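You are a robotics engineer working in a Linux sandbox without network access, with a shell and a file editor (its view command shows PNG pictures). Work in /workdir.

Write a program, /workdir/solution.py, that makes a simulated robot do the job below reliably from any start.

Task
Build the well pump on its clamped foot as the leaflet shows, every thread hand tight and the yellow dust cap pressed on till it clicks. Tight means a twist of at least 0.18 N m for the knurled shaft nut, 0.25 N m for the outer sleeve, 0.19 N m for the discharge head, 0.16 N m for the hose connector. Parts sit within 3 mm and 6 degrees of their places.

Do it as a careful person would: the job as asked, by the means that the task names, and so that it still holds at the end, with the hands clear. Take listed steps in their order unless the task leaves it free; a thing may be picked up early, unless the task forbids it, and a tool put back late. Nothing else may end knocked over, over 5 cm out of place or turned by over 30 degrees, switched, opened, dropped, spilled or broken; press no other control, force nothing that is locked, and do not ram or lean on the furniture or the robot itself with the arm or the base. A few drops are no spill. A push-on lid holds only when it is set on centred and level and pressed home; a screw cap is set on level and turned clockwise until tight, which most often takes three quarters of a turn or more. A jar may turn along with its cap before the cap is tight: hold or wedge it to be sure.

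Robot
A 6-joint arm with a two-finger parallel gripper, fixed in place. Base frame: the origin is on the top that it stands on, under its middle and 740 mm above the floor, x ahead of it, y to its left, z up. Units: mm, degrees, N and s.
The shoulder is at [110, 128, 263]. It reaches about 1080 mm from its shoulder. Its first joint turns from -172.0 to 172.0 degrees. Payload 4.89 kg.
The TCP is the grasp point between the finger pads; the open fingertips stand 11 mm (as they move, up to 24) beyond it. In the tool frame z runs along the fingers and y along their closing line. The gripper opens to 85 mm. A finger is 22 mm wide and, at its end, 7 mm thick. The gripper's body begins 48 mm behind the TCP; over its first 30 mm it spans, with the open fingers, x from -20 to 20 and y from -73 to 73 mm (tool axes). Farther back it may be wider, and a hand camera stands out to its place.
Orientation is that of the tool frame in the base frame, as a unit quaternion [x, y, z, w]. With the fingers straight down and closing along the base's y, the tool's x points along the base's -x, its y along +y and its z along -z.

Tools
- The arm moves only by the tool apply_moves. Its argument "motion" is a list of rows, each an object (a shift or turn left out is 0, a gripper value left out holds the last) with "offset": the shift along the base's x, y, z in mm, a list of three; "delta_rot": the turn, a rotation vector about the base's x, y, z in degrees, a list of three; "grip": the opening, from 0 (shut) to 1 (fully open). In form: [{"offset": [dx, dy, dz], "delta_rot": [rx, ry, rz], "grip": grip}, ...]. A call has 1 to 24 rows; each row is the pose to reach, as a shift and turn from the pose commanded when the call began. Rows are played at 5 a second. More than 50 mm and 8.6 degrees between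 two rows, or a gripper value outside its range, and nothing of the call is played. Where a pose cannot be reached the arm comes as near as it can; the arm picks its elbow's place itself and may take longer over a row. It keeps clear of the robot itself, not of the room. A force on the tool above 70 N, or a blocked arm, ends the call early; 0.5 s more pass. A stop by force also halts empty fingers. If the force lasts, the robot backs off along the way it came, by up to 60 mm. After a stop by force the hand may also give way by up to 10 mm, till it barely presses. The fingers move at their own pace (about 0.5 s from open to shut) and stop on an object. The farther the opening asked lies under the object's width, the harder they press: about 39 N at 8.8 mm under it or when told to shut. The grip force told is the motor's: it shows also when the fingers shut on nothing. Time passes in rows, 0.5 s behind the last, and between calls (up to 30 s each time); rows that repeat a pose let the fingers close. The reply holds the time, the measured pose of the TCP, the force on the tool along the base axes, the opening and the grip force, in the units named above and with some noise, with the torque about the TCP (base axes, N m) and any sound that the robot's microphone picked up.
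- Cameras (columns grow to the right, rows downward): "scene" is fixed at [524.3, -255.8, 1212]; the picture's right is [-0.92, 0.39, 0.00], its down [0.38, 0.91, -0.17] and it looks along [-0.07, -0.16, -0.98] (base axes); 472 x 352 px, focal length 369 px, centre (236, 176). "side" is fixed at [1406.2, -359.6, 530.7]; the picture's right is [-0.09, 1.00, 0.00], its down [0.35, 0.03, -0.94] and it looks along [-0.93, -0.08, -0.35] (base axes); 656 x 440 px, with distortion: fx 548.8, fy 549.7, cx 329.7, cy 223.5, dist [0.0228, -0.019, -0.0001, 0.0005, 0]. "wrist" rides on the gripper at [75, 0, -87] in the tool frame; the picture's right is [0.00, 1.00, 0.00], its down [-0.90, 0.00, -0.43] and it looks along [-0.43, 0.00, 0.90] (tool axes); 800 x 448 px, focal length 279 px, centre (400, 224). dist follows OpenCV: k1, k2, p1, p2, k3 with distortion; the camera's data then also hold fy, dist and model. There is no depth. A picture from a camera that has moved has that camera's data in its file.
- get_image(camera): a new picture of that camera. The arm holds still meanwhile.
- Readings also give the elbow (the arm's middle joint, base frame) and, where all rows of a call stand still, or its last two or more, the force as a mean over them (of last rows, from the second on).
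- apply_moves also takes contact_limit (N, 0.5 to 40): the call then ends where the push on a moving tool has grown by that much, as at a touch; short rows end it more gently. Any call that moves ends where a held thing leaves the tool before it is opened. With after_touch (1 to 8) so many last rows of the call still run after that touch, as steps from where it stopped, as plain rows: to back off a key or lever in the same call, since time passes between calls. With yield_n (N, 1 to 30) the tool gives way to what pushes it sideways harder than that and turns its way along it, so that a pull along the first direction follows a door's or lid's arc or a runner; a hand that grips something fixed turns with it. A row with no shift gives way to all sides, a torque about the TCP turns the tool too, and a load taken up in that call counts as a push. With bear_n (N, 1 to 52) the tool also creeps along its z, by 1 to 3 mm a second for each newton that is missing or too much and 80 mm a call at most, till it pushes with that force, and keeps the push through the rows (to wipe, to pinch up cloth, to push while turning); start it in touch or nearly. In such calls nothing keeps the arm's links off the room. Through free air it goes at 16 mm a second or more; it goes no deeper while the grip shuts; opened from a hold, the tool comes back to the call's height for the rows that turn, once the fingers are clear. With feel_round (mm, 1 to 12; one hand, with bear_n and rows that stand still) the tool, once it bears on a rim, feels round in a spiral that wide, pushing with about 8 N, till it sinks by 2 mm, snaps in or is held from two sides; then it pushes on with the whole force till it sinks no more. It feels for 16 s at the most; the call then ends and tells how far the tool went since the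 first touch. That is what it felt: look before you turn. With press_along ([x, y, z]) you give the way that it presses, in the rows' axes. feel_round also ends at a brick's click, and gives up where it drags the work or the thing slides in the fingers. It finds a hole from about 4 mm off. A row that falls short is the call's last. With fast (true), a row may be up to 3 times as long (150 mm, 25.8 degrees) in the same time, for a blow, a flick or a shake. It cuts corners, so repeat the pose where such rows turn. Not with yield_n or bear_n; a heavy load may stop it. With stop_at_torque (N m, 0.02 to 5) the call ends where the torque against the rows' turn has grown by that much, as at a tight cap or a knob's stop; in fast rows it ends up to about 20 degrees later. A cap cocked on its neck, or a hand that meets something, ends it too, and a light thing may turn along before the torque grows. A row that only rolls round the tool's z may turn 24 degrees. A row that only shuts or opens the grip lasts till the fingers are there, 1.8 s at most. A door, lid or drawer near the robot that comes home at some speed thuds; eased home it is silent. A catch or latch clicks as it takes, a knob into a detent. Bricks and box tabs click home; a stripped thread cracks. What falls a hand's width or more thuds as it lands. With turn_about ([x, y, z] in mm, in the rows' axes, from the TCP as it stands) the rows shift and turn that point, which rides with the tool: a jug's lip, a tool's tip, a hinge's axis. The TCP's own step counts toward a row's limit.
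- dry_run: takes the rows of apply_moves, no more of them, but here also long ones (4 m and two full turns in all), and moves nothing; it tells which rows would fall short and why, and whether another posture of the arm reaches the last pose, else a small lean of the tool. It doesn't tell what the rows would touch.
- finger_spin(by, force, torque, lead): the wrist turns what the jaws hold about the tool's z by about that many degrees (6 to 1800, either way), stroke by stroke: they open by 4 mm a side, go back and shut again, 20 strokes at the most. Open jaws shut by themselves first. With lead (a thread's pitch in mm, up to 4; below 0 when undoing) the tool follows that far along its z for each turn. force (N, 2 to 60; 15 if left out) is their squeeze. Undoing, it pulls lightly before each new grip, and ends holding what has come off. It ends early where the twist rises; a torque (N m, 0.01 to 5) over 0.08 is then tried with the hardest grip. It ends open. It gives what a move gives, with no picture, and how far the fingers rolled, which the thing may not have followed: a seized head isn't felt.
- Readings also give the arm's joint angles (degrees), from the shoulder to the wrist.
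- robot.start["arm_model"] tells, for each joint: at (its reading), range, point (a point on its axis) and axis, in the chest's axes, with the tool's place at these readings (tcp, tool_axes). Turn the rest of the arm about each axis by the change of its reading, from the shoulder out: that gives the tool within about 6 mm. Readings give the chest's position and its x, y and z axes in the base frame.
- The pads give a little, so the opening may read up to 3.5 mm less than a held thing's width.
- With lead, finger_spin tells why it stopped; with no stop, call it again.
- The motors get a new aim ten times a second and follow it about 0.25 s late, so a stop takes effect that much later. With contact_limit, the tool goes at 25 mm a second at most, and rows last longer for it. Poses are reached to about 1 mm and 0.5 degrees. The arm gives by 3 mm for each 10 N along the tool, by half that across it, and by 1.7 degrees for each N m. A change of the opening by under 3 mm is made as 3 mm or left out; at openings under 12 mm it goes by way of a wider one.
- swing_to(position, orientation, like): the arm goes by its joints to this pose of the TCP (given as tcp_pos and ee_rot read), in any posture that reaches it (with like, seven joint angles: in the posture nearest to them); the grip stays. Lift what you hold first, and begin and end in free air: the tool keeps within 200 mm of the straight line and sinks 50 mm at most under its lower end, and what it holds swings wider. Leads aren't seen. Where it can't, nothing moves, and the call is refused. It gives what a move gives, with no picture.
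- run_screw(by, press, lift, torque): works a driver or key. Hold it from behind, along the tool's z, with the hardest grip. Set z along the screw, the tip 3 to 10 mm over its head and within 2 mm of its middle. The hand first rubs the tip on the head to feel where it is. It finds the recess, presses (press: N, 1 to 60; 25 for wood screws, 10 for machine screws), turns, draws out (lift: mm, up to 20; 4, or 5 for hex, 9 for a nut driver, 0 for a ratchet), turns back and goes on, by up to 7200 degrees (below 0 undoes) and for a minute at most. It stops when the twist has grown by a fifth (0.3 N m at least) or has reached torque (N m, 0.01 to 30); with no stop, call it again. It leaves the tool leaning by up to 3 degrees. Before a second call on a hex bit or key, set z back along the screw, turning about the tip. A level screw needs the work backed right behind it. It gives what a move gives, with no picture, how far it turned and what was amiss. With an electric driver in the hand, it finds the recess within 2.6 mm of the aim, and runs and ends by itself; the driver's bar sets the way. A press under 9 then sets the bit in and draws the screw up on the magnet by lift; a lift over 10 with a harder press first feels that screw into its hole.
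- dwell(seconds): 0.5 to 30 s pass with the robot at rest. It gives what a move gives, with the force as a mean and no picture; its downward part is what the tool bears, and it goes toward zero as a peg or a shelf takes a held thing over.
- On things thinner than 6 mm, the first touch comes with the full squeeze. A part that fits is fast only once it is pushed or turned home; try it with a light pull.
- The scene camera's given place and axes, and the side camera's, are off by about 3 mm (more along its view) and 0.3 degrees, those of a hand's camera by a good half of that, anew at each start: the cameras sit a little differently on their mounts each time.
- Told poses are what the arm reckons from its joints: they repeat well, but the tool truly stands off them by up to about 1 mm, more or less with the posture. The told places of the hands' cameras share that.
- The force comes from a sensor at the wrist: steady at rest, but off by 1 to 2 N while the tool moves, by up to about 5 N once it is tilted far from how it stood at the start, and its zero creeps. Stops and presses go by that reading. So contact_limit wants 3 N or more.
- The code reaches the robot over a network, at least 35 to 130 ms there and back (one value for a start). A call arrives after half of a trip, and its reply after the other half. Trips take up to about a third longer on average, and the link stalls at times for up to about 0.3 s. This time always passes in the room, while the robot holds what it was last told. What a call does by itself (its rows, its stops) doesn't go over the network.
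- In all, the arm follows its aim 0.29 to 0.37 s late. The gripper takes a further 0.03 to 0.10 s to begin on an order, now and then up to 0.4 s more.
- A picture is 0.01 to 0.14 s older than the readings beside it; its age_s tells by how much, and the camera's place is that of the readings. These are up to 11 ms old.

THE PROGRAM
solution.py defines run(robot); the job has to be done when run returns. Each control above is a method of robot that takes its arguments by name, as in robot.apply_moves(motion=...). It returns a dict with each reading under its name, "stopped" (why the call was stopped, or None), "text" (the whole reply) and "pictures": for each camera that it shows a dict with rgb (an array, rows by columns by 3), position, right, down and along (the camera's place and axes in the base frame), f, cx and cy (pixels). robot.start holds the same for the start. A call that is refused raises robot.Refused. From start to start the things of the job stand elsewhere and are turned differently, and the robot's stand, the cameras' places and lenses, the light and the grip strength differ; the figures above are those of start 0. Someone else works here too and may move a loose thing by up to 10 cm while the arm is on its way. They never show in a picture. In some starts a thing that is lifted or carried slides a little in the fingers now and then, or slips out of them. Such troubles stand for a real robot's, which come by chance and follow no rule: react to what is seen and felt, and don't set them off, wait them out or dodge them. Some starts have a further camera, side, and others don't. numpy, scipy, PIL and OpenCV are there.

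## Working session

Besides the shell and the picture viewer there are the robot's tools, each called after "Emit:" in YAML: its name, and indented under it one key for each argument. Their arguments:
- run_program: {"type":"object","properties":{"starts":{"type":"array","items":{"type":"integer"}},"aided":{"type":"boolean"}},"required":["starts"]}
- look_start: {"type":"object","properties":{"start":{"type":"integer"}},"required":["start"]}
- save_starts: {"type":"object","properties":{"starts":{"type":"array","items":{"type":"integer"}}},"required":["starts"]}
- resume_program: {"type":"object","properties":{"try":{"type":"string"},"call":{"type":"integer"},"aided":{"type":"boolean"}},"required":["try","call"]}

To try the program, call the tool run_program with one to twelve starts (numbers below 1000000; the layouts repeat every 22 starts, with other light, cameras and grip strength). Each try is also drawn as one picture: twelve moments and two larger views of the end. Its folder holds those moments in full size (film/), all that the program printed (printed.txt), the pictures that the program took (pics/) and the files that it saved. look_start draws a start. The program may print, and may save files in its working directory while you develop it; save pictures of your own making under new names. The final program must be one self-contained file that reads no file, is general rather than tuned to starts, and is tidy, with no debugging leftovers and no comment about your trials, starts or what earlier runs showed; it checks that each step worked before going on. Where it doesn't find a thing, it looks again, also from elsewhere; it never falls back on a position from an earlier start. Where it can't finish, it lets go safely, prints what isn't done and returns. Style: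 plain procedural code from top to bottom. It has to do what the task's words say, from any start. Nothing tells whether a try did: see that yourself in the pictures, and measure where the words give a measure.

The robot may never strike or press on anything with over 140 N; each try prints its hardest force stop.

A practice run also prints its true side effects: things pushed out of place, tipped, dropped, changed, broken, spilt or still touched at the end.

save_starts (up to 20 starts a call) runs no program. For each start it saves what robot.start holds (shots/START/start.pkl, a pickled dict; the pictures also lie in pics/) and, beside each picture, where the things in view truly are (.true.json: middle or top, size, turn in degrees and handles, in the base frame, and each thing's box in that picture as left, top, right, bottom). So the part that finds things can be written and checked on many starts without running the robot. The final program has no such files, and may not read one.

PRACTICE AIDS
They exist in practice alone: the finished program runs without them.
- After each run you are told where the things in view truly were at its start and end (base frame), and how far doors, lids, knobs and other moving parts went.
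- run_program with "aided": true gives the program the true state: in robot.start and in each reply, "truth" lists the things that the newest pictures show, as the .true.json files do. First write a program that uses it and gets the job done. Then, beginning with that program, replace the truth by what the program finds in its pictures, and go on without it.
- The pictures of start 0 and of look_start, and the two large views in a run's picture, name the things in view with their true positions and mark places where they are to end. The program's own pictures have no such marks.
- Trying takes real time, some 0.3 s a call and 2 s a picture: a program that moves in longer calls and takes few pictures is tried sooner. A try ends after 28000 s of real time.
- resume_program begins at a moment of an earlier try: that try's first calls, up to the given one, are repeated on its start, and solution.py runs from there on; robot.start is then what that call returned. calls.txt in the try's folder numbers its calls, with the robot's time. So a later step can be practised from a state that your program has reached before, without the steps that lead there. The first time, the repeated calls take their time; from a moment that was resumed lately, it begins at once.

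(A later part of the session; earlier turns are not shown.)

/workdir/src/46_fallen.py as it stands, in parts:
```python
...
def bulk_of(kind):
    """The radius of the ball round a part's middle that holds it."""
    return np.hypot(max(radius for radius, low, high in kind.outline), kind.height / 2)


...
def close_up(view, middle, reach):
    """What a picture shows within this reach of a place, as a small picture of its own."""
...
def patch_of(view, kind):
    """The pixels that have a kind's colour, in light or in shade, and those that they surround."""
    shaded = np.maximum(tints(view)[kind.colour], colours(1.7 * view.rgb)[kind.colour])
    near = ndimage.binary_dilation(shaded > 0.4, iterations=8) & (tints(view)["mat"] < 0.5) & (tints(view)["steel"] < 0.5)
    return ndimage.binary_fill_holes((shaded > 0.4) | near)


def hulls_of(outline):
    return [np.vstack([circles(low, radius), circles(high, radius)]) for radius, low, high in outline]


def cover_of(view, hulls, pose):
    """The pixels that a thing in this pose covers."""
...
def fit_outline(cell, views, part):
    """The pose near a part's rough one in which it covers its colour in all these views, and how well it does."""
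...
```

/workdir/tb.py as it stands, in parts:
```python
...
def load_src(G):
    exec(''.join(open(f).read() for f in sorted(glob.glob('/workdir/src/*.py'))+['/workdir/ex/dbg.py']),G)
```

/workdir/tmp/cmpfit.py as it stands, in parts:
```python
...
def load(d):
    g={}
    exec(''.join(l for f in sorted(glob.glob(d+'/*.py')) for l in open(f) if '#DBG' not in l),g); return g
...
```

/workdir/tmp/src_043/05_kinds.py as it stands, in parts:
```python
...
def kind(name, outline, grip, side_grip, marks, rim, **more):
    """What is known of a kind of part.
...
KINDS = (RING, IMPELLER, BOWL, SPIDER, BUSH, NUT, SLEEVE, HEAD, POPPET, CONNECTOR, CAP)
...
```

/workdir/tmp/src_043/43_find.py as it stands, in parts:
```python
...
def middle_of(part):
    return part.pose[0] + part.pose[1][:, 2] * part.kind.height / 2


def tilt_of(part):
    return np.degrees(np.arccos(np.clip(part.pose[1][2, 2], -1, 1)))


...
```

```bash
cd /workdir && grep -il crack runs/*/printed.txt; for f in runs/04[13]_*/printed.txt; do awk '/DONE 12/{f=1} /DONE 13/{f=0} f && /twist \[/' $f | cut -c1-110; done; echo head; for f in runs/043_*/printed.txt; do awk '/DONE 13/{f=1} /DONE 14/{f=0} f && /twist \[/' $f | cut -c1-110; done;  echo nut; for f in runs/043_*/printed.txt; do awk '/DONE 11/{f=1} /DONE 12/{f=0} f && /twist \[/' $f | cut -c1-110; done; echo con; for f in runs/043_*/printed.txt; do awk '/DONE 15/{f=1} /DONE 16/{f=0} f && /twist \[/' $f | cut -c1-130; done
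```

```text
  twist [0.31 0.71] 0.56 -0.01 57.6
  twist [0.36 0.38 0.46] 0.4 0.01 58.0
  twist [0.17 0.48 0.67] 0.52 -0.02 58.0
  twist [-0.    0.35  0.71] 0.56 0.0 58.0
  twist [-0.21  0.15  0.47  0.72] 0.57 -0.02 57.5
  twist [0.43 0.33 0.15 0.47 0.53 0.59] 0.53 0.03 57.5
  twist [-0.01  0.44  0.52  0.41] 0.46 -0.02 57.9
  twist [0.44 0.65] 0.54 0.03 58.0
  twist [0.29 0.36 0.38 0.52] 0.42 -0.01 57.5
  twist [0.42 0.13 0.56 0.64] 0.49 0.01 57.6
  twist [ 0.5  -0.    0.56  0.65] 0.5 0.02 57.5
  twist [ 0.4  -0.07  0.85] 0.7 0.01 57.5
  twist [0.11 0.59 0.37 0.71] 0.56 -0.01 57.6
  twist [-0.11  0.31  0.48  0.63] 0.48 0.01 57.5
  twist [0.14 0.54 0.53] 0.4 0.01 58.0
  twist [-0.07  0.42  0.73] 0.58 0.02 58.1
  twist [0.31 0.11 0.13 0.55 0.63] 0.48 -0.02 58.0
  twist [0.37 0.13 0.39 0.43 0.45] 0.42 -0.01 57.6
  twist [0.34 0.39 0.73] 0.58 0.02 58.0
  twist [-0.06  0.56  0.21  0.97] 0.82 0.0 58.1
  twist [0.3  0.55 0.36] 0.41 -0.02 57.7
head
  twist [0.25 0.32 0.31 0.33] 0.32 -0.0 42.8
  twist [0.21 0.35 0.35 0.35] 0.35 -0.02 42.8
  twist [0.35 0.35 0.34] 0.35 -0.01 42.8
  twist [0.26 0.34 0.36] 0.32 0.0 42.8
  twist [0.25 0.33 0.34] 0.31 0.02 42.9
  twist [0.27 0.32 0.33] 0.31 -0.0 42.8
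  twist [0.26 0.36 0.35] 0.32 -0.01 42.8
  twist [0.29 0.36 0.31] 0.32 0.0 42.9
  twist [0.26 0.35 0.36] 0.32 -0.01 42.8
  twist [0.25 0.32 0.28 0.31] 0.31 0.03 42.8
nut
  twist [0.24 0.34 0.34] 0.31 0.01 25.8
  twist [0.13 0.17 0.09 0.18 0.2  0.22 0.22 0.22 0.22 0.24 0.21 0.29 0.28 0.3 ] 0.29 0.0 25.9
  twist [0.28 0.29 0.2  0.29 0.26 0.24 0.2  0.18 0.17 0.21 0.17 0.23 0.24 0.2  0.24 0.2  0.18 0.21 0.23 0.18 0
  twist [0.15 0.11 0.14 0.22 0.26 0.25 0.25 0.21 0.2  0.29 0.23 0.23 0.18 0.22 0.23 0.21 0.22 0.21 0.3  0.26 0
  twist [0.07 0.19 0.24 0.21 0.22 0.16 0.29 0.33 0.26] 0.29 0.01 26.1
  twist [0.13 0.28 0.32 0.29] 0.3 -0.02 26.0
  twist [0.15 0.19 0.2  0.25 0.25 0.27 0.28 0.23 0.25 0.18 0.21 0.22 0.27 0.3  0.31] 0.29 0.0 25.9
  twist [0.14 0.15 0.2  0.28 0.32 0.22] 0.27 0.01 26.1
  twist [0.19 0.28 0.27 0.28] 0.27 -0.01 25.8
  twist [0.14 0.26 0.26 0.24 0.25 0.25 0.32] 0.27 -0.01 26.0
con
  twist [0.17 0.17 0.18 0.2  0.21 0.23 0.22 0.26 0.27 0.29 0.28 0.3 ] 0.29 0.01 32.0
  twist [0.24 0.27 0.26 0.3  0.3  0.3 ] 0.3 -0.01 32.0
  twist [0.11 0.18 0.3  0.29 0.29] 0.3 0.01 32.1
  twist [0.16 0.18 0.19 0.2  0.21 0.23 0.22 0.27 0.28 0.29 0.29 0.29 0.29 0.3 ] 0.29 0.02 31.9
  twist [0.18 0.2  0.21 0.22 0.23 0.25 0.26 0.28 0.3  0.3 ] 0.29 0.02 32.0
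  twist [0.23 0.24 0.25 0.27 0.28 0.29 0.28 0.29] 0.29 -0.01 31.9
  twist [0.24 0.28 0.28 0.31] 0.29 -0.0 32.0
  twist [0.16 0.21 0.25 0.27 0.27 0.29 0.3  0.31] 0.3 -0.0 31.9
  twist [0.19 0.19 0.19 0.21 0.23 0.25 0.26 0.26 0.29 0.3  0.29] 0.29 0.01 32.0
  twist [0.16 0.18 0.19 0.19 0.22 0.23 0.23 0.25 0.29 0.26 0.33] 0.29 -0.01 31.9
```

```bash
cd /workdir && ./mk < ex/plain.py && ./mkfinal tmp/final.py
```

```text
undefined set()
unused top ['run'] []
 unused in viewpoints {'score'}
 unused in bulk_of {'low', 'high'}
lines 1791 longest 128
```

Emit:
run_program:
  starts: [152,153,154,155,156,157,158,159,160,161,162,163]

```text
start 152: the program ran to its end; ended at 1419 s after 612 calls; force stops 0; side effects: none; picture: runs/044_start152/film.png
truly, at the start (base frame, mm): strainer ring middle [308.0, -297.0, 11.0], turned 27.0 degrees; stage impeller middle [342.0, -661.0, 5.0], turned -86.0 degrees; diffuser bowl middle [410.0, -368.0, 10.0], turned -167.0 degrees; stage impeller middle [418.0, -469.0, 5.0], turned -121.0 degrees; diffuser bowl middle [210.0, -733.0, 10.0], turned 109.0 degrees; stage impeller middle [182.0, -445.0, 5.0], turned 105.0 degrees; diffuser bowl middle [175.0, -863.0, 10.0], turned -132.0 degrees; stage impeller middle [428.0, -668.0, 5.0], turned 44.0 degrees; diffuser bowl middle [307.0, -575.0, 10.0], turned 7.0 degrees; bearing spider middle [153.0, -573.0, 6.0], turned -179.0 degrees; shaft bush middle [273.0, -756.0, 9.0], turned -22.0 degrees; valve poppet middle [325.0, -200.0, 16.0], turned -129.0 degrees; knurled shaft nut middle [360.0, -84.0, 5.0], turned -139.0 degrees; outer sleeve middle [469.0, -247.0, 29.0], turned 69.0 degrees; discharge head middle [73.0, -333.0, 17.0], turned -124.0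 degrees; hose connector middle [381.0, -580.0, 16.0], turned -158.0 degrees
truly, at the end (base frame, mm): strainer ring middle [300.0, -410.0, 33.0], turned -109.0 degrees; stage impeller middle [300.0, -410.0, 96.0], turned -92.0 degrees; diffuser bowl middle [300.0, -410.0, 64.0], turned 177.0 degrees; stage impeller middle [300.0, -410.0, 79.0], turned -152.0 degrees; diffuser bowl middle [300.0, -410.0, 98.0], turned 76.0 degrees; stage impeller middle [300.0, -410.0, 62.0], turned 90.0 degrees; diffuser bowl middle [300.0, -410.0, 115.0], turned 163.0 degrees; stage impeller middle [300.0, -410.0, 113.0], turned 29.0 degrees; diffuser bowl middle [300.0, -410.0, 81.0], turned 65.0 degrees; bearing spider middle [300.0, -409.0, 128.0], turned -173.0 degrees; shaft bush middle [300.0, -410.0, 134.0], turned -31.0 degrees; valve poppet middle [299.0, -410.0, 190.0], turned -39.0 degrees; knurled shaft nut middle [300.0, -410.0, 147.0], turned 179.0 degrees; outer sleeve middle [300.0, -410.0, 106.0], turned 90.0 degrees; discharge head middle [300.0, -410.0, 176.0], turned -148.0 degrees; hose connector middle [300.0, -410.0, 208.0], turned 3.0 degrees

start 153: the program ran to its end; ended at 1465 s after 593 calls; force stops 0; side effects: none; picture: runs/044_start153/film.png
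truly, at the start (base frame, mm): strainer ring middle [615.0, -186.0, 11.0], turned 142.0 degrees; stage impeller middle [553.0, 62.0, 5.0], turned 114.0 degrees; diffuser bowl middle [721.0, -183.0, 10.0], turned -93.0 degrees; stage impeller middle [614.0, -94.0, 5.0], turned -115.0 degrees; diffuser bowl middle [748.0, 98.0, 10.0], turned -43.0 degrees; stage impeller middle [895.0, -50.0, 5.0], turned 18.0 degrees; diffuser bowl middle [718.0, -61.0, 10.0], turned -59.0 degrees; stage impeller middle [820.0, -44.0, 5.0], turned 21.0 degrees; diffuser bowl middle [1000.0, -46.0, 10.0], turned -59.0 degrees; bearing spider middle [596.0, -284.0, 6.0], turned -76.0 degrees; shaft bush middle [893.0, -223.0, 9.0], turned 136.0 degrees; valve poppet middle [613.0, -27.0, 17.0], turned 159.0 degrees; knurled shaft nut middle [416.0, -148.0, 5.0], turned 83.0 degrees; outer sleeve middle [452.0, -251.0, 30.0], turned 41.0 degrees; discharge head middle [184.0, -87.0, 18.0], turned -156.0 degrees; hose connector middle [480.0, -34.0, 16.0], turned -113.0 degrees
truly, at the end (base frame, mm): strainer ring middle [510.0, -101.0, 33.0], turned 143.0 degrees; stage impeller middle [510.0, -100.0, 79.0], turned 121.0 degrees; diffuser bowl middle [510.0, -101.0, 81.0], turned -93.0 degrees; stage impeller middle [510.0, -100.0, 62.0], turned -120.0 degrees; diffuser bowl middle [510.0, -100.0, 98.0], turned -71.0 degrees; stage impeller middle [510.0, -100.0, 113.0], turned 58.0 degrees; diffuser bowl middle [510.0, -101.0, 64.0], turned -73.0 degrees; stage impeller middle [510.0, -100.0, 96.0], turned 0.0 degrees; diffuser bowl middle [510.0, -100.0, 115.0], turned 16.0 degrees; bearing spider middle [510.0, -100.0, 128.0], turned -166.0 degrees; shaft bush middle [511.0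, -100.0, 134.0], turned -179.0 degrees; valve poppet middle [510.0, -99.0, 190.0], turned 148.0 degrees; outer sleeve middle [510.0, -100.0, 106.0], turned 89.0 degrees; discharge head middle [510.0, -100.0, 176.0], turned -173.0 degrees; hose connector middle [510.0, -100.0, 208.0], turned 80.0 degrees; dust cap middle [510.0, -100.0, 224.0], turned -2.0 degrees

start 154: the program ran to its end; ended at 1400 s after 577 calls; force stops 0; side effects: none; picture: runs/044_start154/film.png
truly, at the start (base frame, mm): strainer ring middle [631.0, -478.0, 11.0], turned -64.0 degrees; stage impeller middle [460.0, -353.0, 5.0], turned -10.0 degrees; diffuser bowl middle [414.0, -485.0, 10.0], turned 84.0 degrees; stage impeller middle [421.0, -268.0, 5.0], turned 22.0 degrees; diffuser bowl middle [357.0, -370.0, 10.0], turned 25.0 degrees; stage impeller middle [524.0, -499.0, 5.0], turned -146.0 degrees; diffuser bowl middle [407.0, -654.0, 10.0], turned -60.0 degrees; stage impeller middle [570.0, -586.0, 5.0], turned 144.0 degrees; diffuser bowl middle [529.0, -839.0, 10.0], turned 61.0 degrees; bearing spider middle [644.0, -810.0, 6.0], turned 80.0 degrees; shaft bush middle [719.0, -732.0, 9.0], turned 76.0 degrees; valve poppet middle [232.0, -257.0, 17.0], turned -82.0 degrees; knurled shaft nut middle [115.0, -305.0, 5.0], turned -1.0 degrees; outer sleeve middle [123.0, -504.0, 30.0], turned -168.0 degrees; discharge head middle [16.0, -294.0, 18.0], turned 171.0 degrees; hose connector middle [341.0, -558.0, 16.0], turned -56.0 degrees
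truly, at the end (base frame, mm): strainer ring middle [290.0, -432.0, 33.0], turned -94.0 degrees; stage impeller middle [290.0, -432.0, 62.0], turned -46.0 degrees; diffuser bowl middle [290.0, -432.0, 81.0], turned 69.0 degrees; stage impeller middle [290.0, -432.0, 79.0], turned 16.0 degrees; diffuser bowl middle [291.0, -432.0, 64.0], turned -80.0 degrees; stage impeller middle [290.0, -432.0, 96.0], turned -165.0 degrees; diffuser bowl middle [290.0, -432.0, 98.0], turned -80.0 degrees; stage impeller middle [290.0, -431.0, 113.0], turned 138.0 degrees; diffuser bowl middle [290.0, -431.0, 115.0], turned -77.0 degrees; bearing spider middle [290.0, -432.0, 128.0], turned -166.0 degrees; shaft bush middle [290.0, -431.0, 134.0], turned 174.0 degrees; valve poppet middle [290.0, -431.0, 190.0], turned -81.0 degrees; knurled shaft nut middle [290.0, -431.0, 147.0], turned 6.0 degrees; outer sleeve middle [290.0, -431.0, 106.0], turned -69.0 degrees; discharge head middle [290.0, -431.0, 176.0], turned 134.0 degrees; hose connector middle [290.0, -431.0, 208.0], turned 4.0 degrees

start 155: the program ran to its end; ended at 1431 s after 598 calls; force stops 0; side effects: none; picture: runs/044_start155/film.png
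truly, at the start (base frame, mm): strainer ring middle [633.0, -300.0, 11.0], turned -42.0 degrees; stage impeller middle [383.0, -359.0, 5.0], turned -46.0 degrees; diffuser bowl middle [269.0, -315.0, 10.0], turned 38.0 degrees; stage impeller middle [430.0, -481.0, 5.0], turned 144.0 degrees; diffuser bowl middle [401.0, -174.0, 10.0], turned -79.0 degrees; stage impeller middle [561.0, -414.0, 5.0], turned -65.0 degrees; diffuser bowl middle [685.0, -384.0, 10.0], turned 76.0 degrees; stage impeller middle [517.0, -517.0, 5.0], turned 129.0 degrees; diffuser bowl middle [463.0, -312.0, 10.0], turned 47.0 degrees; bearing spider middle [614.0, -520.0, 6.0], turned -31.0 degrees; shaft bush middle [421.0, -569.0, 9.0], turned 170.0 degrees; valve poppet middle [375.0, -23.0, 17.0], turned 122.0 degrees; knurled shaft nut middle [402.0, -420.0, 5.0], turned 122.0 degrees; outer sleeve middle [213.0, -182.0, 30.0], turned -51.0 degrees; discharge head middle [295.0, -77.0, 18.0], turned -104.0 degrees; hose connector middle [183.0, -377.0, 16.0], turned 51.0 degrees
truly, at the end (base frame, mm): strainer ring middle [325.0, -255.0, 33.0], turned -73.0 degrees; stage impeller middle [325.0, -255.0, 62.0], turned -47.0 degrees; diffuser bowl middle [325.0, -255.0, 115.0], turned 57.0 degrees; stage impeller middle [325.0, -255.0, 79.0], turned 133.0 degrees; diffuser bowl middle [325.0, -255.0, 64.0], turned -109.0 degrees; stage impeller middle [325.0, -255.0, 96.0], turned -105.0 degrees; diffuser bowl middle [325.0, -256.0, 98.0], turned 45.0 degrees; stage impeller middle [325.0, -255.0, 113.0], turned 133.0 degrees; diffuser bowl middle [325.0, -256.0, 81.0], turned 30.0 degrees; bearing spider middle [326.0, -255.0, 128.0], turned -47.0 degrees; shaft bush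 middle [325.0, -255.0, 134.0], turned 168.0 degrees; valve poppet middle [326.0, -255.0, 190.0], turned 134.0 degrees; knurled shaft nut middle [325.0, -255.0, 147.0], turned 64.0 degrees; outer sleeve middle [325.0, -255.0, 106.0], turned 170.0 degrees; discharge head middle [325.0, -255.0, 176.0], turned -121.0 degrees; hose connector middle [325.0, -255.0, 208.0], turned -25.0 degrees

start 156: the program ran to its end; ended at 1369 s after 581 calls; force stops 0; side effects: none; picture: runs/044_start156/film.png
truly, at the start (base frame, mm): strainer ring middle [277.0, -485.0, 11.0], turned -128.0 degrees; stage impeller middle [416.0, -207.0, 5.0], turned 173.0 degrees; diffuser bowl middle [229.0, -54.0, 10.0], turned 26.0 degrees; stage impeller middle [579.0, -583.0, 5.0], turned 39.0 degrees; diffuser bowl middle [563.0, -477.0, 10.0], turned 130.0 degrees; stage impeller middle [385.0, -576.0, 5.0], turned 6.0 degrees; diffuser bowl middle [485.0, -388.0, 10.0], turned -174.0 degrees; stage impeller middle [575.0, -334.0, 5.0], turned 172.0 degrees; diffuser bowl middle [389.0, -374.0, 10.0], turned -132.0 degrees; bearing spider middle [663.0, -617.0, 6.0], turned 163.0 degrees; shaft bush middle [669.0, -408.0, 9.0], turned -121.0 degrees; valve poppet middle [270.0, -152.0, 17.0], turned -130.0 degrees; knurled shaft nut middle [356.0, -263.0, 5.0], turned 59.0 degrees; outer sleeve middle [231.0, -409.0, 30.0], turned -174.0 degrees; discharge head middle [100.0, -259.0, 18.0], turned -68.0 degrees; hose connector middle [397.0, -133.0, 16.0], turned 135.0 degrees
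truly, at the end (base frame, mm): strainer ring middle [290.0, -290.0, 33.0], turned -99.0 degrees; stage impeller middle [290.0, -290.0, 62.0], turned 135.0 degrees; diffuser bowl middle [290.0, -290.0, 98.0], turned -20.0 degrees; stage impeller middle [290.0, -290.0, 113.0], turned 15.0 degrees; diffuser bowl middle [290.0, -291.0, 115.0], turned 99.0 degrees; stage impeller middle [290.0, -290.0, 96.0], turned -46.0 degrees; diffuser bowl middle [290.0, -291.0, 81.0], turned 171.0 degrees; stage impeller middle [290.0, -290.0, 79.0], turned 134.0 degrees; diffuser bowl middle [290.0, -290.0, 64.0], turned -147.0 degrees; bearing spider middle [290.0, -290.0, 128.0], turned -167.0 degrees; shaft bush middle [290.0, -291.0, 134.0], turned -152.0 degrees; valve poppet middle [290.0, -290.0, 190.0], turned -136.0 degrees; knurled shaft nut middle [290.0, -290.0, 147.0], turned -98.0 degrees; outer sleeve middle [290.0, -290.0, 106.0], turned 70.0 degrees; discharge head middle [290.0, -290.0, 176.0], turned -47.0 degrees; hose connector middle [290.0, -290.0, 208.0], turned -26.0 degrees

start 157: the program ran to its end; ended at 1368 s after 558 calls; force stops 0; side effects: none; picture: runs/044_start157/film.png
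truly, at the start (base frame, mm): strainer ring middle [556.0, -650.0, 11.0], turned 57.0 degrees; stage impeller middle [479.0, -523.0, 5.0], turned 86.0 degrees; diffuser bowl middle [534.0, -447.0, 10.0], turned -149.0 degrees; stage impeller middle [658.0, -641.0, 5.0], turned 24.0 degrees; diffuser bowl middle [279.0, -564.0, 10.0], turned 179.0 degrees; stage impeller middle [393.0, -484.0, 5.0], turned 24.0 degrees; diffuser bowl middle [632.0, -518.0, 10.0], turned -176.0 degrees; stage impeller middle [496.0, -774.0, 5.0], turned -70.0 degrees; diffuser bowl middle [657.0, -799.0, 10.0], turned -162.0 degrees; bearing spider middle [440.0, -361.0, 6.0], turned -71.0 degrees; shaft bush middle [585.0, -568.0, 9.0], turned -117.0 degrees; valve poppet middle [127.0, -344.0, 17.0], turned -20.0 degrees; knurled shaft nut middle [352.0, -394.0, 5.0], turned 55.0 degrees; outer sleeve middle [304.0, -254.0, 30.0], turned 158.0 degrees; discharge head middle [187.0, -392.0, 18.0], turned -48.0 degrees; hose connector middle [216.0, -314.0, 16.0], turned -44.0 degrees
truly, at the end (base frame, mm): strainer ring middle [290.0, -432.0, 33.0], turned 74.0 degrees; stage impeller middle [290.0, -431.0, 79.0], turned 72.0 degrees; diffuser bowl middle [290.0, -432.0, 81.0], turned -165.0 degrees; stage impeller middle [290.0, -431.0, 113.0], turned 75.0 degrees; diffuser bowl middle [290.0, -431.0, 64.0], turned 179.0 degrees; stage impeller middle [290.0, -432.0, 62.0], turned 15.0 degrees; diffuser bowl middle [290.0, -432.0, 98.0], turned 108.0 degrees; stage impeller middle [290.0, -431.0, 96.0], turned -166.0 degrees; diffuser bowl middle [290.0, -432.0, 115.0], turned -42.0 degrees; bearing spider middle [290.0, -432.0, 128.0], turned -85.0 degrees; shaft bush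 middle [290.0, -432.0, 134.0], turned -132.0 degrees; valve poppet middle [290.0, -432.0, 190.0], turned -5.0 degrees; knurled shaft nut middle [290.0, -431.0, 147.0], turned -117.0 degrees; outer sleeve middle [290.0, -431.0, 106.0], turned 98.0 degrees; discharge head middle [290.0, -431.0, 176.0], turned -58.0 degrees; hose connector middle [290.0, -431.0, 208.0], turned 20.0 degrees

start 158: the program ran to its end; ended at 1419 s after 606 calls; force stops 0; side effects: none; picture: runs/044_start158/film.png
truly, at the start (base frame, mm): strainer ring middle [475.0, -574.0, 11.0], turned 93.0 degrees; stage impeller middle [487.0, -336.0, 5.0], turned -158.0 degrees; diffuser bowl middle [507.0, -756.0, 10.0], turned 53.0 degrees; stage impeller middle [395.0, -462.0, 5.0], turned 105.0 degrees; diffuser bowl middle [203.0, -524.0, 10.0], turned 101.0 degrees; stage impeller middle [406.0, -900.0, 5.0], turned 47.0 degrees; diffuser bowl middle [312.0, -727.0, 10.0], turned -94.0 degrees; stage impeller middle [330.0, -848.0, 5.0], turned -157.0 degrees; diffuser bowl middle [301.0, -547.0, 10.0], turned -43.0 degrees; bearing spider middle [169.0, -737.0, 6.0], turned -71.0 degrees; shaft bush middle [157.0, -836.0, 9.0], turned -58.0 degrees; valve poppet middle [367.0, -289.0, 16.0], turned 140.0 degrees; knurled shaft nut middle [412.0, -383.0, 5.0], turned -66.0 degrees; outer sleeve middle [191.0, -269.0, 29.0], turned -1.0 degrees; discharge head middle [109.0, -366.0, 17.0], turned -55.0 degrees; hose connector middle [355.0, -152.0, 16.0], turned -170.0 degrees
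truly, at the end (base frame, mm): strainer ring middle [298.0, -410.0, 33.0], turned 92.0 degrees; stage impeller middle [299.0, -410.0, 79.0], turned 148.0 degrees; diffuser bowl middle [299.0, -410.0, 115.0], turned 112.0 degrees; stage impeller middle [299.0, -410.0, 62.0], turned 88.0 degrees; diffuser bowl middle [299.0, -410.0, 81.0], turned 115.0 degrees; stage impeller middle [299.0, -410.0, 113.0], turned 148.0 degrees; diffuser bowl middle [299.0, -410.0, 98.0], turned -95.0 degrees; stage impeller middle [299.0, -410.0, 96.0], turned -90.0 degrees; diffuser bowl middle [299.0, -410.0, 64.0], turned -44.0 degrees; bearing spider middle [298.0, -410.0, 128.0], turned -57.0 degrees; shaft bush middle [299.0, -410.0, 133.0], turned -104.0 degrees; valve poppet middle [300.0, -410.0, 190.0], turned -131.0 degrees; knurled shaft nut middle [299.0, -409.0, 147.0], turned -139.0 degrees; outer sleeve middle [299.0, -409.0, 106.0], turned 119.0 degrees; discharge head middle [299.0, -409.0, 176.0], turned -21.0 degrees; hose connector middle [299.0, -409.0, 208.0], turned 3.0 degrees

start 159: the program ran to its end; ended at 1293 s after 606 calls; force stops 0; side effects: none; picture: runs/044_start159/film.png
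truly, at the start (base frame, mm): strainer ring middle [439.0, -273.0, 11.0], turned -93.0 degrees; stage impeller middle [549.0, -198.0, 5.0], turned 34.0 degrees; diffuser bowl middle [636.0, -135.0, 10.0], turned -58.0 degrees; stage impeller middle [928.0, -89.0, 5.0], turned 168.0 degrees; diffuser bowl middle [759.0, -304.0, 10.0], turned -164.0 degrees; stage impeller middle [629.0, -294.0, 5.0], turned -171.0 degrees; diffuser bowl middle [617.0, 24.0, 10.0], turned 119.0 degrees; stage impeller middle [879.0, 11.0, 5.0], turned -19.0 degrees; diffuser bowl middle [756.0, 26.0, 10.0], turned -19.0 degrees; bearing spider middle [793.0, -150.0, 6.0], turned 108.0 degrees; shaft bush middle [750.0, -229.0, 9.0], turned 52.0 degrees; valve poppet middle [347.0, -110.0, 17.0], turned -1.0 degrees; knurled shaft nut middle [459.0, 32.0, 5.0], turned -71.0 degrees; outer sleeve middle [315.0, -240.0, 30.0], turned 75.0 degrees; discharge head middle [182.0, -248.0, 18.0], turned 162.0 degrees; hose connector middle [582.0, -51.0, 16.0], turned -4.0 degrees
truly, at the end (base frame, mm): strainer ring middle [460.0, -151.0, 33.0], turned -78.0 degrees; stage impeller middle [460.0, -150.0, 62.0], turned 1.0 degrees; diffuser bowl middle [461.0, -150.0, 64.0], turned -74.0 degrees; stage impeller middle [460.0, -150.0, 113.0], turned 180.0 degrees; diffuser bowl middle [461.0, -150.0, 98.0], turned 179.0 degrees; stage impeller middle [460.0, -150.0, 79.0], turned 179.0 degrees; diffuser bowl middle [461.0, -150.0, 81.0], turned 57.0 degrees; stage impeller middle [460.0, -150.0, 96.0], turned 0.0 degrees; diffuser bowl middle [460.0, -150.0, 115.0], turned -51.0 degrees; bearing spider middle [460.0, -150.0, 128.0], turned 88.0 degrees; shaft bush middle [460.0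, -150.0, 134.0], turned 32.0 degrees; valve poppet middle [461.0, -150.0, 190.0], turned 14.0 degrees; knurled shaft nut middle [460.0, -150.0, 147.0], turned -109.0 degrees; outer sleeve middle [460.0, -150.0, 106.0], turned 90.0 degrees; discharge head middle [460.0, -150.0, 176.0], turned -155.0 degrees; hose connector middle [460.0, -150.0, 208.0], turned 32.0 degrees

start 160: the program ran to its end; ended at 3190 s after 1546 calls; force stops 0; side effects: none; picture: runs/044_start160/film.png
truly, at the start (base frame, mm): strainer ring middle [559.0, -211.0, 11.0], turned 44.0 degrees; stage impeller middle [571.0, -28.0, 5.0], turned -128.0 degrees; diffuser bowl middle [705.0, 43.0, 10.0], turned 92.0 degrees; stage impeller middle [855.0, 42.0, 5.0], turned -126.0 degrees; diffuser bowl middle [794.0, -240.0, 10.0], turned 107.0 degrees; stage impeller middle [918.0, -49.0, 5.0], turned 143.0 degrees; diffuser bowl middle [653.0, -189.0, 10.0], turned 170.0 degrees; stage impeller middle [780.0, -16.0, 5.0], turned -123.0 degrees; diffuser bowl middle [761.0, -98.0, 10.0], turned -160.0 degrees; bearing spider middle [897.0, -127.0, 6.0], turned 112.0 degrees; shaft bush middle [693.0, -43.0, 9.0], turned -7.0 degrees; valve poppet middle [383.0, -339.0, 17.0], turned 74.0 degrees; knurled shaft nut middle [361.0, -171.0, 5.0], turned 102.0 degrees; outer sleeve middle [459.0, -41.0, 30.0], turned 176.0 degrees; discharge head middle [293.0, -53.0, 18.0], turned 91.0 degrees; hose connector middle [474.0, -240.0, 16.0], turned 139.0 degrees
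truly, at the end (base frame, mm): strainer ring middle [219.0, -422.0, 11.0], turned 29.0 degrees; stage impeller middle [571.0, -28.0, 5.0], turned -128.0 degrees; diffuser bowl middle [705.0, 43.0, 10.0], turned 92.0 degrees; stage impeller middle [855.0, 42.0, 5.0], turned -126.0 degrees; diffuser bowl middle [794.0, -240.0, 10.0], turned 107.0 degrees; stage impeller middle [918.0, -49.0, 5.0], turned 143.0 degrees; diffuser bowl middle [653.0, -189.0, 10.0], turned 170.0 degrees; stage impeller middle [780.0, -16.0, 5.0], turned -123.0 degrees; diffuser bowl middle [761.0, -98.0, 10.0], turned -160.0 degrees; bearing spider middle [897.0, -127.0, 6.0], turned 112.0 degrees; shaft bush middle [693.0, -43.0, 9.0], turned -7.0 degrees; valve poppet middle [383.0, -339.0, 17.0], turned 74.0 degrees; knurled shaft nut middle [361.0, -171.0, 5.0], turned 102.0 degrees; outer sleeve middle [459.0, -41.0, 30.0], turned 176.0 degrees; discharge head middle [293.0, -53.0, 18.0], turned 91.0 degrees; hose connector middle [474.0, -240.0, 16.0], turned 139.0 degrees

start 161: the program ran to its end; ended at 1364 s after 534 calls; force stops 0; side effects: none; picture: runs/044_start161/film.png
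truly, at the start (base frame, mm): strainer ring middle [390.0, -608.0, 11.0], turned 87.0 degrees; stage impeller middle [381.0, -478.0, 5.0], turned 2.0 degrees; diffuser bowl middle [490.0, -356.0, 10.0], turned -11.0 degrees; stage impeller middle [502.0, -578.0, 5.0], turned 74.0 degrees; diffuser bowl middle [266.0, -502.0, 10.0], turned -140.0 degrees; stage impeller middle [252.0, -898.0, 5.0], turned 177.0 degrees; diffuser bowl middle [175.0, -472.0, 10.0], turned 60.0 degrees; stage impeller middle [227.0, -790.0, 5.0], turned 36.0 degrees; diffuser bowl middle [375.0, -719.0, 10.0], turned 92.0 degrees; bearing spider middle [216.0, -589.0, 6.0], turned -173.0 degrees; shaft bush middle [261.0, -668.0, 9.0], turned -122.0 degrees; valve poppet middle [417.0, -349.0, 16.0], turned 24.0 degrees; knurled shaft nut middle [319.0, -292.0, 5.0], turned 129.0 degrees; outer sleeve middle [187.0, -317.0, 29.0], turned -151.0 degrees; discharge head middle [176.0, -138.0, 17.0], turned 73.0 degrees; hose connector middle [423.0, -56.0, 16.0], turned 160.0 degrees
truly, at the end (base frame, mm): strainer ring middle [299.0, -410.0, 33.0], turned 86.0 degrees; stage impeller middle [299.0, -410.0, 62.0], turned -29.0 degrees; diffuser bowl middle [299.0, -410.0, 98.0], turned -42.0 degrees; stage impeller middle [299.0, -410.0, 79.0], turned 30.0 degrees; diffuser bowl middle [299.0, -410.0, 64.0], turned -110.0 degrees; stage impeller middle [299.0, -410.0, 113.0], turned 89.0 degrees; diffuser bowl middle [299.0, -410.0, 81.0], turned 74.0 degrees; stage impeller middle [299.0, -410.0, 96.0], turned 90.0 degrees; diffuser bowl middle [299.0, -409.0, 115.0], turned 90.0 degrees; bearing spider middle [299.0, -409.0, 128.0], turned -160.0 degrees; shaft bush middle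 [299.0, -409.0, 134.0], turned -125.0 degrees; valve poppet middle [300.0, -410.0, 190.0], turned 106.0 degrees; knurled shaft nut middle [299.0, -409.0, 147.0], turned 93.0 degrees; outer sleeve middle [299.0, -409.0, 106.0], turned 114.0 degrees; discharge head middle [299.0, -409.0, 176.0], turned 4.0 degrees; hose connector middle [299.0, -409.0, 207.0], turned -60.0 degrees

start 162: the program ran to its end; ended at 1460 s after 584 calls; force stops 0; side effects: none; picture: runs/044_start162/film.png
truly, at the start (base frame, mm): strainer ring middle [413.0, -353.0, 11.0], turned -44.0 degrees; stage impeller middle [338.0, -105.0, 5.0], turned -32.0 degrees; diffuser bowl middle [511.0, -216.0, 10.0], turned -21.0 degrees; stage impeller middle [647.0, -558.0, 5.0], turned 103.0 degrees; diffuser bowl middle [755.0, -577.0, 10.0], turned 87.0 degrees; stage impeller middle [532.0, -118.0, 5.0], turned 72.0 degrees; diffuser bowl middle [675.0, -382.0, 10.0], turned 12.0 degrees; stage impeller middle [735.0, -305.0, 5.0], turned 165.0 degrees; diffuser bowl middle [783.0, -365.0, 10.0], turned -50.0 degrees; bearing spider middle [653.0, -227.0, 6.0], turned 167.0 degrees; shaft bush middle [540.0, -409.0, 9.0], turned -125.0 degrees; valve poppet middle [451.0, -74.0, 17.0], turned 125.0 degrees; knurled shaft nut middle [545.0, -38.0, 5.0], turned -112.0 degrees; outer sleeve middle [292.0, 183.0, 30.0], turned 71.0 degrees; discharge head middle [405.0, 10.0, 18.0], turned -143.0 degrees; hose connector middle [304.0, -230.0, 16.0], turned -41.0 degrees
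truly, at the end (base frame, mm): strainer ring middle [432.0, -149.0, 33.0], turned -29.0 degrees; stage impeller middle [432.0, -149.0, 62.0], turned 15.0 degrees; diffuser bowl middle [431.0, -148.0, 64.0], turned -20.0 degrees; stage impeller middle [432.0, -148.0, 113.0], turned 136.0 degrees; diffuser bowl middle [432.0, -149.0, 115.0], turned 177.0 degrees; stage impeller middle [432.0, -148.0, 79.0], turned 15.0 degrees; diffuser bowl middle [432.0, -148.0, 81.0], turned 12.0 degrees; stage impeller middle [432.0, -149.0, 96.0], turned 135.0 degrees; diffuser bowl middle [432.0, -149.0, 98.0], turned -34.0 degrees; bearing spider middle [432.0, -148.0, 128.0], turned 144.0 degrees; shaft bush middle [432.0, -148.0, 134.0], turned -109.0 degrees; valve poppet middle [432.0, -148.0, 190.0], turned 51.0 degrees; knurled shaft nut middle [431.0, -148.0, 147.0], turned 176.0 degrees; outer sleeve middle [431.0, -148.0, 106.0], turned 161.0 degrees; discharge head middle [431.0, -148.0, 176.0], turned -156.0 degrees; hose connector middle [431.0, -148.0, 208.0], turned 78.0 degrees

start 163: the program ran to its end; ended at 1376 s after 577 calls; force stops 0; side effects: none; picture: runs/044_start163/film.png
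truly, at the start (base frame, mm): strainer ring middle [393.0, 41.0, 11.0], turned -103.0 degrees; stage impeller middle [566.0, -330.0, 5.0], turned 85.0 degrees; diffuser bowl middle [695.0, -92.0, 10.0], turned -65.0 degrees; stage impeller middle [860.0, -17.0, 5.0], turned 100.0 degrees; diffuser bowl middle [719.0, -295.0, 10.0], turned -48.0 degrees; stage impeller middle [569.0, -114.0, 5.0], turned 111.0 degrees; diffuser bowl middle [546.0, 17.0, 10.0], turned 142.0 degrees; stage impeller middle [694.0, -211.0, 5.0], turned 132.0 degrees; diffuser bowl middle [581.0, -220.0, 10.0], turned -78.0 degrees; bearing spider middle [407.0, -285.0, 6.0], turned -90.0 degrees; shaft bush middle [799.0, -40.0, 9.0], turned -35.0 degrees; valve poppet middle [234.0, -183.0, 17.0], turned -35.0 degrees; knurled shaft nut middle [237.0, -258.0, 5.0], turned 78.0 degrees; outer sleeve middle [235.0, -24.0, 30.0], turned 44.0 degrees; discharge head middle [389.0, -72.0, 18.0], turned 18.0 degrees; hose connector middle [344.0, -232.0, 16.0], turned 76.0 degrees
truly, at the end (base frame, mm): strainer ring middle [461.0, -150.0, 33.0], turned -118.0 degrees; stage impeller middle [460.0, -150.0, 79.0], turned -1.0 degrees; diffuser bowl middle [461.0, -151.0, 98.0], turned -81.0 degrees; stage impeller middle [460.0, -150.0, 113.0], turned 59.0 degrees; diffuser bowl middle [461.0, -150.0, 115.0], turned -64.0 degrees; stage impeller middle [460.0, -150.0, 62.0], turned 126.0 degrees; diffuser bowl middle [461.0, -150.0, 81.0], turned 111.0 degrees; stage impeller middle [460.0, -150.0, 96.0], turned 120.0 degrees; diffuser bowl middle [461.0, -150.0, 64.0], turned -79.0 degrees; bearing spider middle [460.0, -150.0, 128.0], turned -75.0 degrees; shaft bush middle [460.0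, -150.0, 134.0], turned -70.0 degrees; valve poppet middle [460.0, -151.0, 190.0], turned -19.0 degrees; knurled shaft nut middle [460.0, -150.0, 147.0], turned 117.0 degrees; outer sleeve middle [460.0, -150.0, 106.0], turned 134.0 degrees; discharge head middle [460.0, -150.0, 176.0], turned 69.0 degrees; hose connector middle [460.0, -150.0, 208.0], turned 48.0 degrees
```

```bash
cd /workdir && ./sm 044; ./pr 044_start160 150 | head -60; ./pr 044_start153 150 | awk '/DONE 11/{f=1} /DONE 12/{f=0} f' 
```

```text
044_start152: retries 0 lost  early  | The pump is built.
044_start153: retries 1 lost  early connector connector  | The pump is built.
044_start154: retries 1 lost  early  | The pump is built.
044_start155: retries 1 lost  early sleeve  | The pump is built.
044_start156: retries 1 lost head  early  | The pump is built.
044_start157: retries 1 lost  early  | The pump is built.
044_start158: retries 1 lost  early  | The pump is built.
044_start159: retries 1 lost  early  | The pump is built.
044_start160: retries 10 lost ring ring ring ring ring  early  | Stopped: the strainer ring couldn't be fitted. Not fitted: strainer ri
044_start161: retries 0 lost  early  | The pump is built.
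044_start162: retries 1 lost  early  | The pump is built.
044_start163: retries 1 lost  early  | The pump is built.
things 18 [609.31 -81.3   10.  ] leaflet [ 699.21 -373.8     0.  ] -174.36
foot 0.98 [ 453.51 -150.06    0.48]
calib [ 459.98 -150.18    1.99   -0.08    0.59    0.      0.08    0.03] res [-0.02  0.02  0.04  0.04 -0.02 -0.07]
17 nut 1.00/-1 rin 0.99/-1 imp 0.97/-1 bus 0.97/-1 spi 0.97/-1 hea 0.97/-1 imp 0.96/-1 imp 0.96/-1 imp 0.96/-1 bow 0.95/-1 cap 0.94/-1 bow 0.94/-1 pop
rim [ -0.01  -1.23 -11.  ] 0.81
PICK [ 562.81 -214.56   28.21] 320.0 -25.0 19.95
  picking strainer ring [ 558.75 -211.16    0.  ]
  grip [-0.45 -0.31  0.  ] 0.79 57.6 38.8 y -0.41
    t 97.1 part [ 97.6 -60.4  49.6] F [0.2, -2.3, 1.4] g 46.0 0.1 the held thing left the tool 
RETRY
LOST strainer ring
17 nut 1.00/-1 rin 0.98/-1 imp 0.97/-1 hea 0.97/-1 imp 0.96/-1 spi 0.96/-1 imp 0.96/-1 bus 0.96/-1 imp 0.96/-1 bow 0.95/-1 cap 0.94/-1 bow 0.94/-1 bow
EXAMINED strainer ring [ 557.1  -210.71   15.9 ] tilt 10.19 low 0.02 match 0.86 4
PICK [ 557.68 -211.41   26.24] 310.0 -5.0 19.7
  picking strainer ring [ 555.17 -210.95    5.08]
PUT [ 219.84 -411.09    0.  ] 26.76 tilt 8.58
   L5 t 183.0 part [-241.4 -261.5    5.5] F [-0.3, -0.1, 0.1] g 57.6 38.7 TOUCH 
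EXAMINED strainer ring [ 219.01 -412.66   21.53] tilt 23.26 low 0.08 match 0.88 3
PICK [ 220.11 -414.08   31.75] -52.16 -10.0 19.23
  picking strainer ring [ 216.34 -409.23   11.43]
PUT [ 219.84 -411.09    0.  ] 26.73 tilt 0.1
   L5 t 219.0 part [-239.8 -261.1   19.6] F [-0.9, -0.6, 0.3] g 58.1 39.2 TOUCH 
EXAMINED strainer ring [ 219.45 -419.5    21.25] tilt 23.39 low -0.34 match 0.89 3
PICK [ 220.28 -421.1    31.47] -62.7 -10.0 19.46
  picking strainer ring [ 217.45 -415.62   11.16]
PUT [ 219.84 -411.09    0.  ] 26.72 tilt 0.15
   L5 t 259.7 part [-240.4 -261.1   19.1] F [-0.2, -0.2, 0.4] g 58.1 39.0 TOUCH 
EXAMINED strainer ring [ 219.02 -420.52   21.37] tilt 23.67 low -0.32 match 0.89 3
PICK [ 219.86 -422.12   31.59] -62.16 -10.0 19.45
  picking strainer ring [ 216.96 -416.62   11.29]
PUT [ 219.84 -411.09    0.  ] 26.73 tilt 0.03
   L5 t 300.7 part [-239.9 -261.    19.6] F [0.9, -0.4, 0.1] g 58.1 38.9 TOUCH 
EXAMINED strainer ring [ 219.91 -420.38   21.17] tilt 23.23 low -0.36 match 0.89 3
PICK [ 220.73 -421.98   31.4 ] -63.1 -10.0 19.48
  picking strainer ring [ 217.95 -416.51   11.07]
   bad grip t 335.5 [220.5, -421.8, 31.2] F [0.3, -1.7, 1.0] g 46.4 0.2  
RETRY
17 nut 1.00/-1 imp 0.97/-1 spi 0.97/-1 bus 0.97/-1 hea 0.97/-1 imp 0.96/-1 rin 0.96/-1 imp 0.96/-1 imp 0.96/-1 bow 0.95/-1 cap 0.94/-1 bow 0.94/-1 bow
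EXAMINED strainer ring [ 280.04 -438.03   19.93] tilt 19.96 low -0.29 match 0.87 3
PICK [ 280.36 -439.81   30.15] 280.0 -10.0 19.98
  picking strainer ring [ 279.1  -434.4     9.59]
PUT [ 219.84 -411.09    0.  ] 26.74 tilt 1.35
   L5 t 417.8 part [-240.1 -261.1   17.3] F [-0.3, -0.1, 0.3] g 57.6 38.1 TOUCH 
EXAMINED strainer ring [ 219.42 -416.73   21.29] tilt 22.77 low -0.03 match 0.89 3
PICK [ 220.38 -418.26   31.52] -57.66 -10.0 19.35
  picking strainer ring [ 217.14 -413.14   11.15]
PUT [ 219.84 -411.09    0.  ] 26.73 tilt 0.01
   L5 t 457.8 part [-240.2 -261.1   19. ] F [0.3, 0.8, -0.1] g 57.6 39.1 TOUCH 
EXAMINED strainer ring [ 219.17 -420.47   21.22] tilt 23.21 low -0.28 match 0.89 3
PICK [ 220.3  -422.91   31.24] -65.29 -15.0 17.88
  picking strainer ring [ 217.36 -416.53   11.11]
PUT [ 219.84 -411.09    0.  ] 26.74 tilt 0.23
   L5 t 497.8 part [-239.9 -261.2   19.1] F [-0.2, -0.5, 0.3] g 57.6 38.6 TOUCH 
EXAMINED strainer ring [ 219.58 -419.7    21.45] tilt 23.99 low -0.37 match 0.89 3
PICK [ 220.91 -422.04   31.47] -60.46 -15.0 17.78
  picking strainer ring [ 217.38 -415.81   11.4 ]
PUT [ 219.84 -411.09    0.  ] 26.74 tilt 0.01
   L5 t 537.5 part [-239.9 -261.4   19.8] F [0.1, -1.0, 0.1] g 58.1 38.7 TOUCH 
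EXAMINED strainer ring [ 219.2  -420.05   21.41] tilt 23.88 low -0.37 match 0.89 3
PICK [ 220.39 -422.46   31.44] -63.71 -15.0 17.85
== DONE 11 t 587.2
rim [-0.76 -1.16 -5.  ] 0.92
PICK [ 415.02 -148.01   25.2 ] 0.0 0.0 18.92
  picking knurled shaft nut [ 415.02 -148.01    0.  ]
  grip [-1.5   0.81  0.  ] 1.0 25.8 33.6 y 0.35
   L6 t 606.9 part [ -0.    0.8 149.9] F [1.2, 2.6, -3.8] g 25.8 33.8 TOUCH 
   spin t 661.2 [509.8, -99.8, 175.4] F [0.7, -0.7, 0.5] g 38.8 0.1  ['fingers rolled: 720.0']
   spin t 714.1 [509.4, -99.6, 170.5] F [0.5, -1.0, 0.9] g 38.8 0.1  ['fingers rolled: 720.0']
   spin t 766.7 [509.7, -99.7, 168.8] F [1.2, -0.5, 0.2] g 38.8 0.1  ['fingers rolled: 720.0']
   spin t 783.6 [509.3, -99.2, 168.6] F [0.9, 0.0, 0.4] g 38.8 0.2 TWIST ['fingers rolled: 100.0']
  twist [0.21 0.28 0.26 0.32] 0.28 0.03 25.8
   L4 t 805.0 [509.9, -99.8, 176.1] F [0.7, -0.4, 2.0] g 11.6 0.1 TOUCH 
  top 0.4
```

```bash
cd /workdir && cat > tmp/vlook.py <<'EOF'
import sys,glob,pickle,numpy as np,cv2
from types import SimpleNamespace as NS
exec(''.join(l for f in sorted(glob.glob('src/*.py')) for l in open(f) if '#DBG' not in l))
def looks(p):
    out=[];f=open(p,'rb')
    while True:
        try: out.append(pickle.load(f))
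        except EOFError: return out
rows=[]
for arg in sys.argv[1:]:
    run,n=arg.split(':'); l=looks('runs/%s/looks.pkl'%run)[int(n)]
    K={k.name:k for k in KINDS}
    part=NS(kind=K[l['name']],pose=l['pose'])
    cell=NS(parts=[NS(kind=K[a],pose=b) for a,b in l['others']],foot=l['foot'],pump=l['pump'])
    V=[NS(**{**vars(v),'rgb':v.rgb.astype(np.float32)}) for v in l['views']]
    part.pose,m=fit_outline(cell,V,part); print(arg,middle_of(part).round(1),round(tilt_of(part)),round(m,2))
    a,b=[],[]
    for v in V:
        c=close_up(v,middle_of(part),1.5*bulk_of(part.kind)+8)
        im=cv2.resize(np.clip(c.rgb*1.2,0,255).astype(np.uint8),(282,282),interpolation=cv2.INTER_CUBIC)
        for mask,col in ((patch_of(c,part.kind),(255,255,0)),(cover_of(c,hulls_of(part.kind.outline),part.pose),(255,0,0))):
            cs,_=cv2.findContours(cv2.resize(mask.astype(np.uint8),(282,282),interpolation=cv2.INTER_NEAREST),cv2.RETR_LIST,cv2.CHAIN_APPROX_NONE)
            cv2.drawContours(im,cs,-1,col,1)
        a.append(im)
    a+=[np.zeros_like(a[0])]*(4-len(a))
    rows.append(np.hstack(a))
cv2.imwrite('tmp/vlook.png',np.vstack(rows)[...,::-1])
EOF
python3 tmp/vlook.py 044_start160:0 044_start160:2 039_start131:0
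```

```text
044_start160:0 [ 557.1 -210.7   15.9] 170 0.86
044_start160:2 [ 219.5 -419.5   21.3] 23 0.89
039_start131:0 [ 614.7 -187.7   11. ] 0 0.85
```

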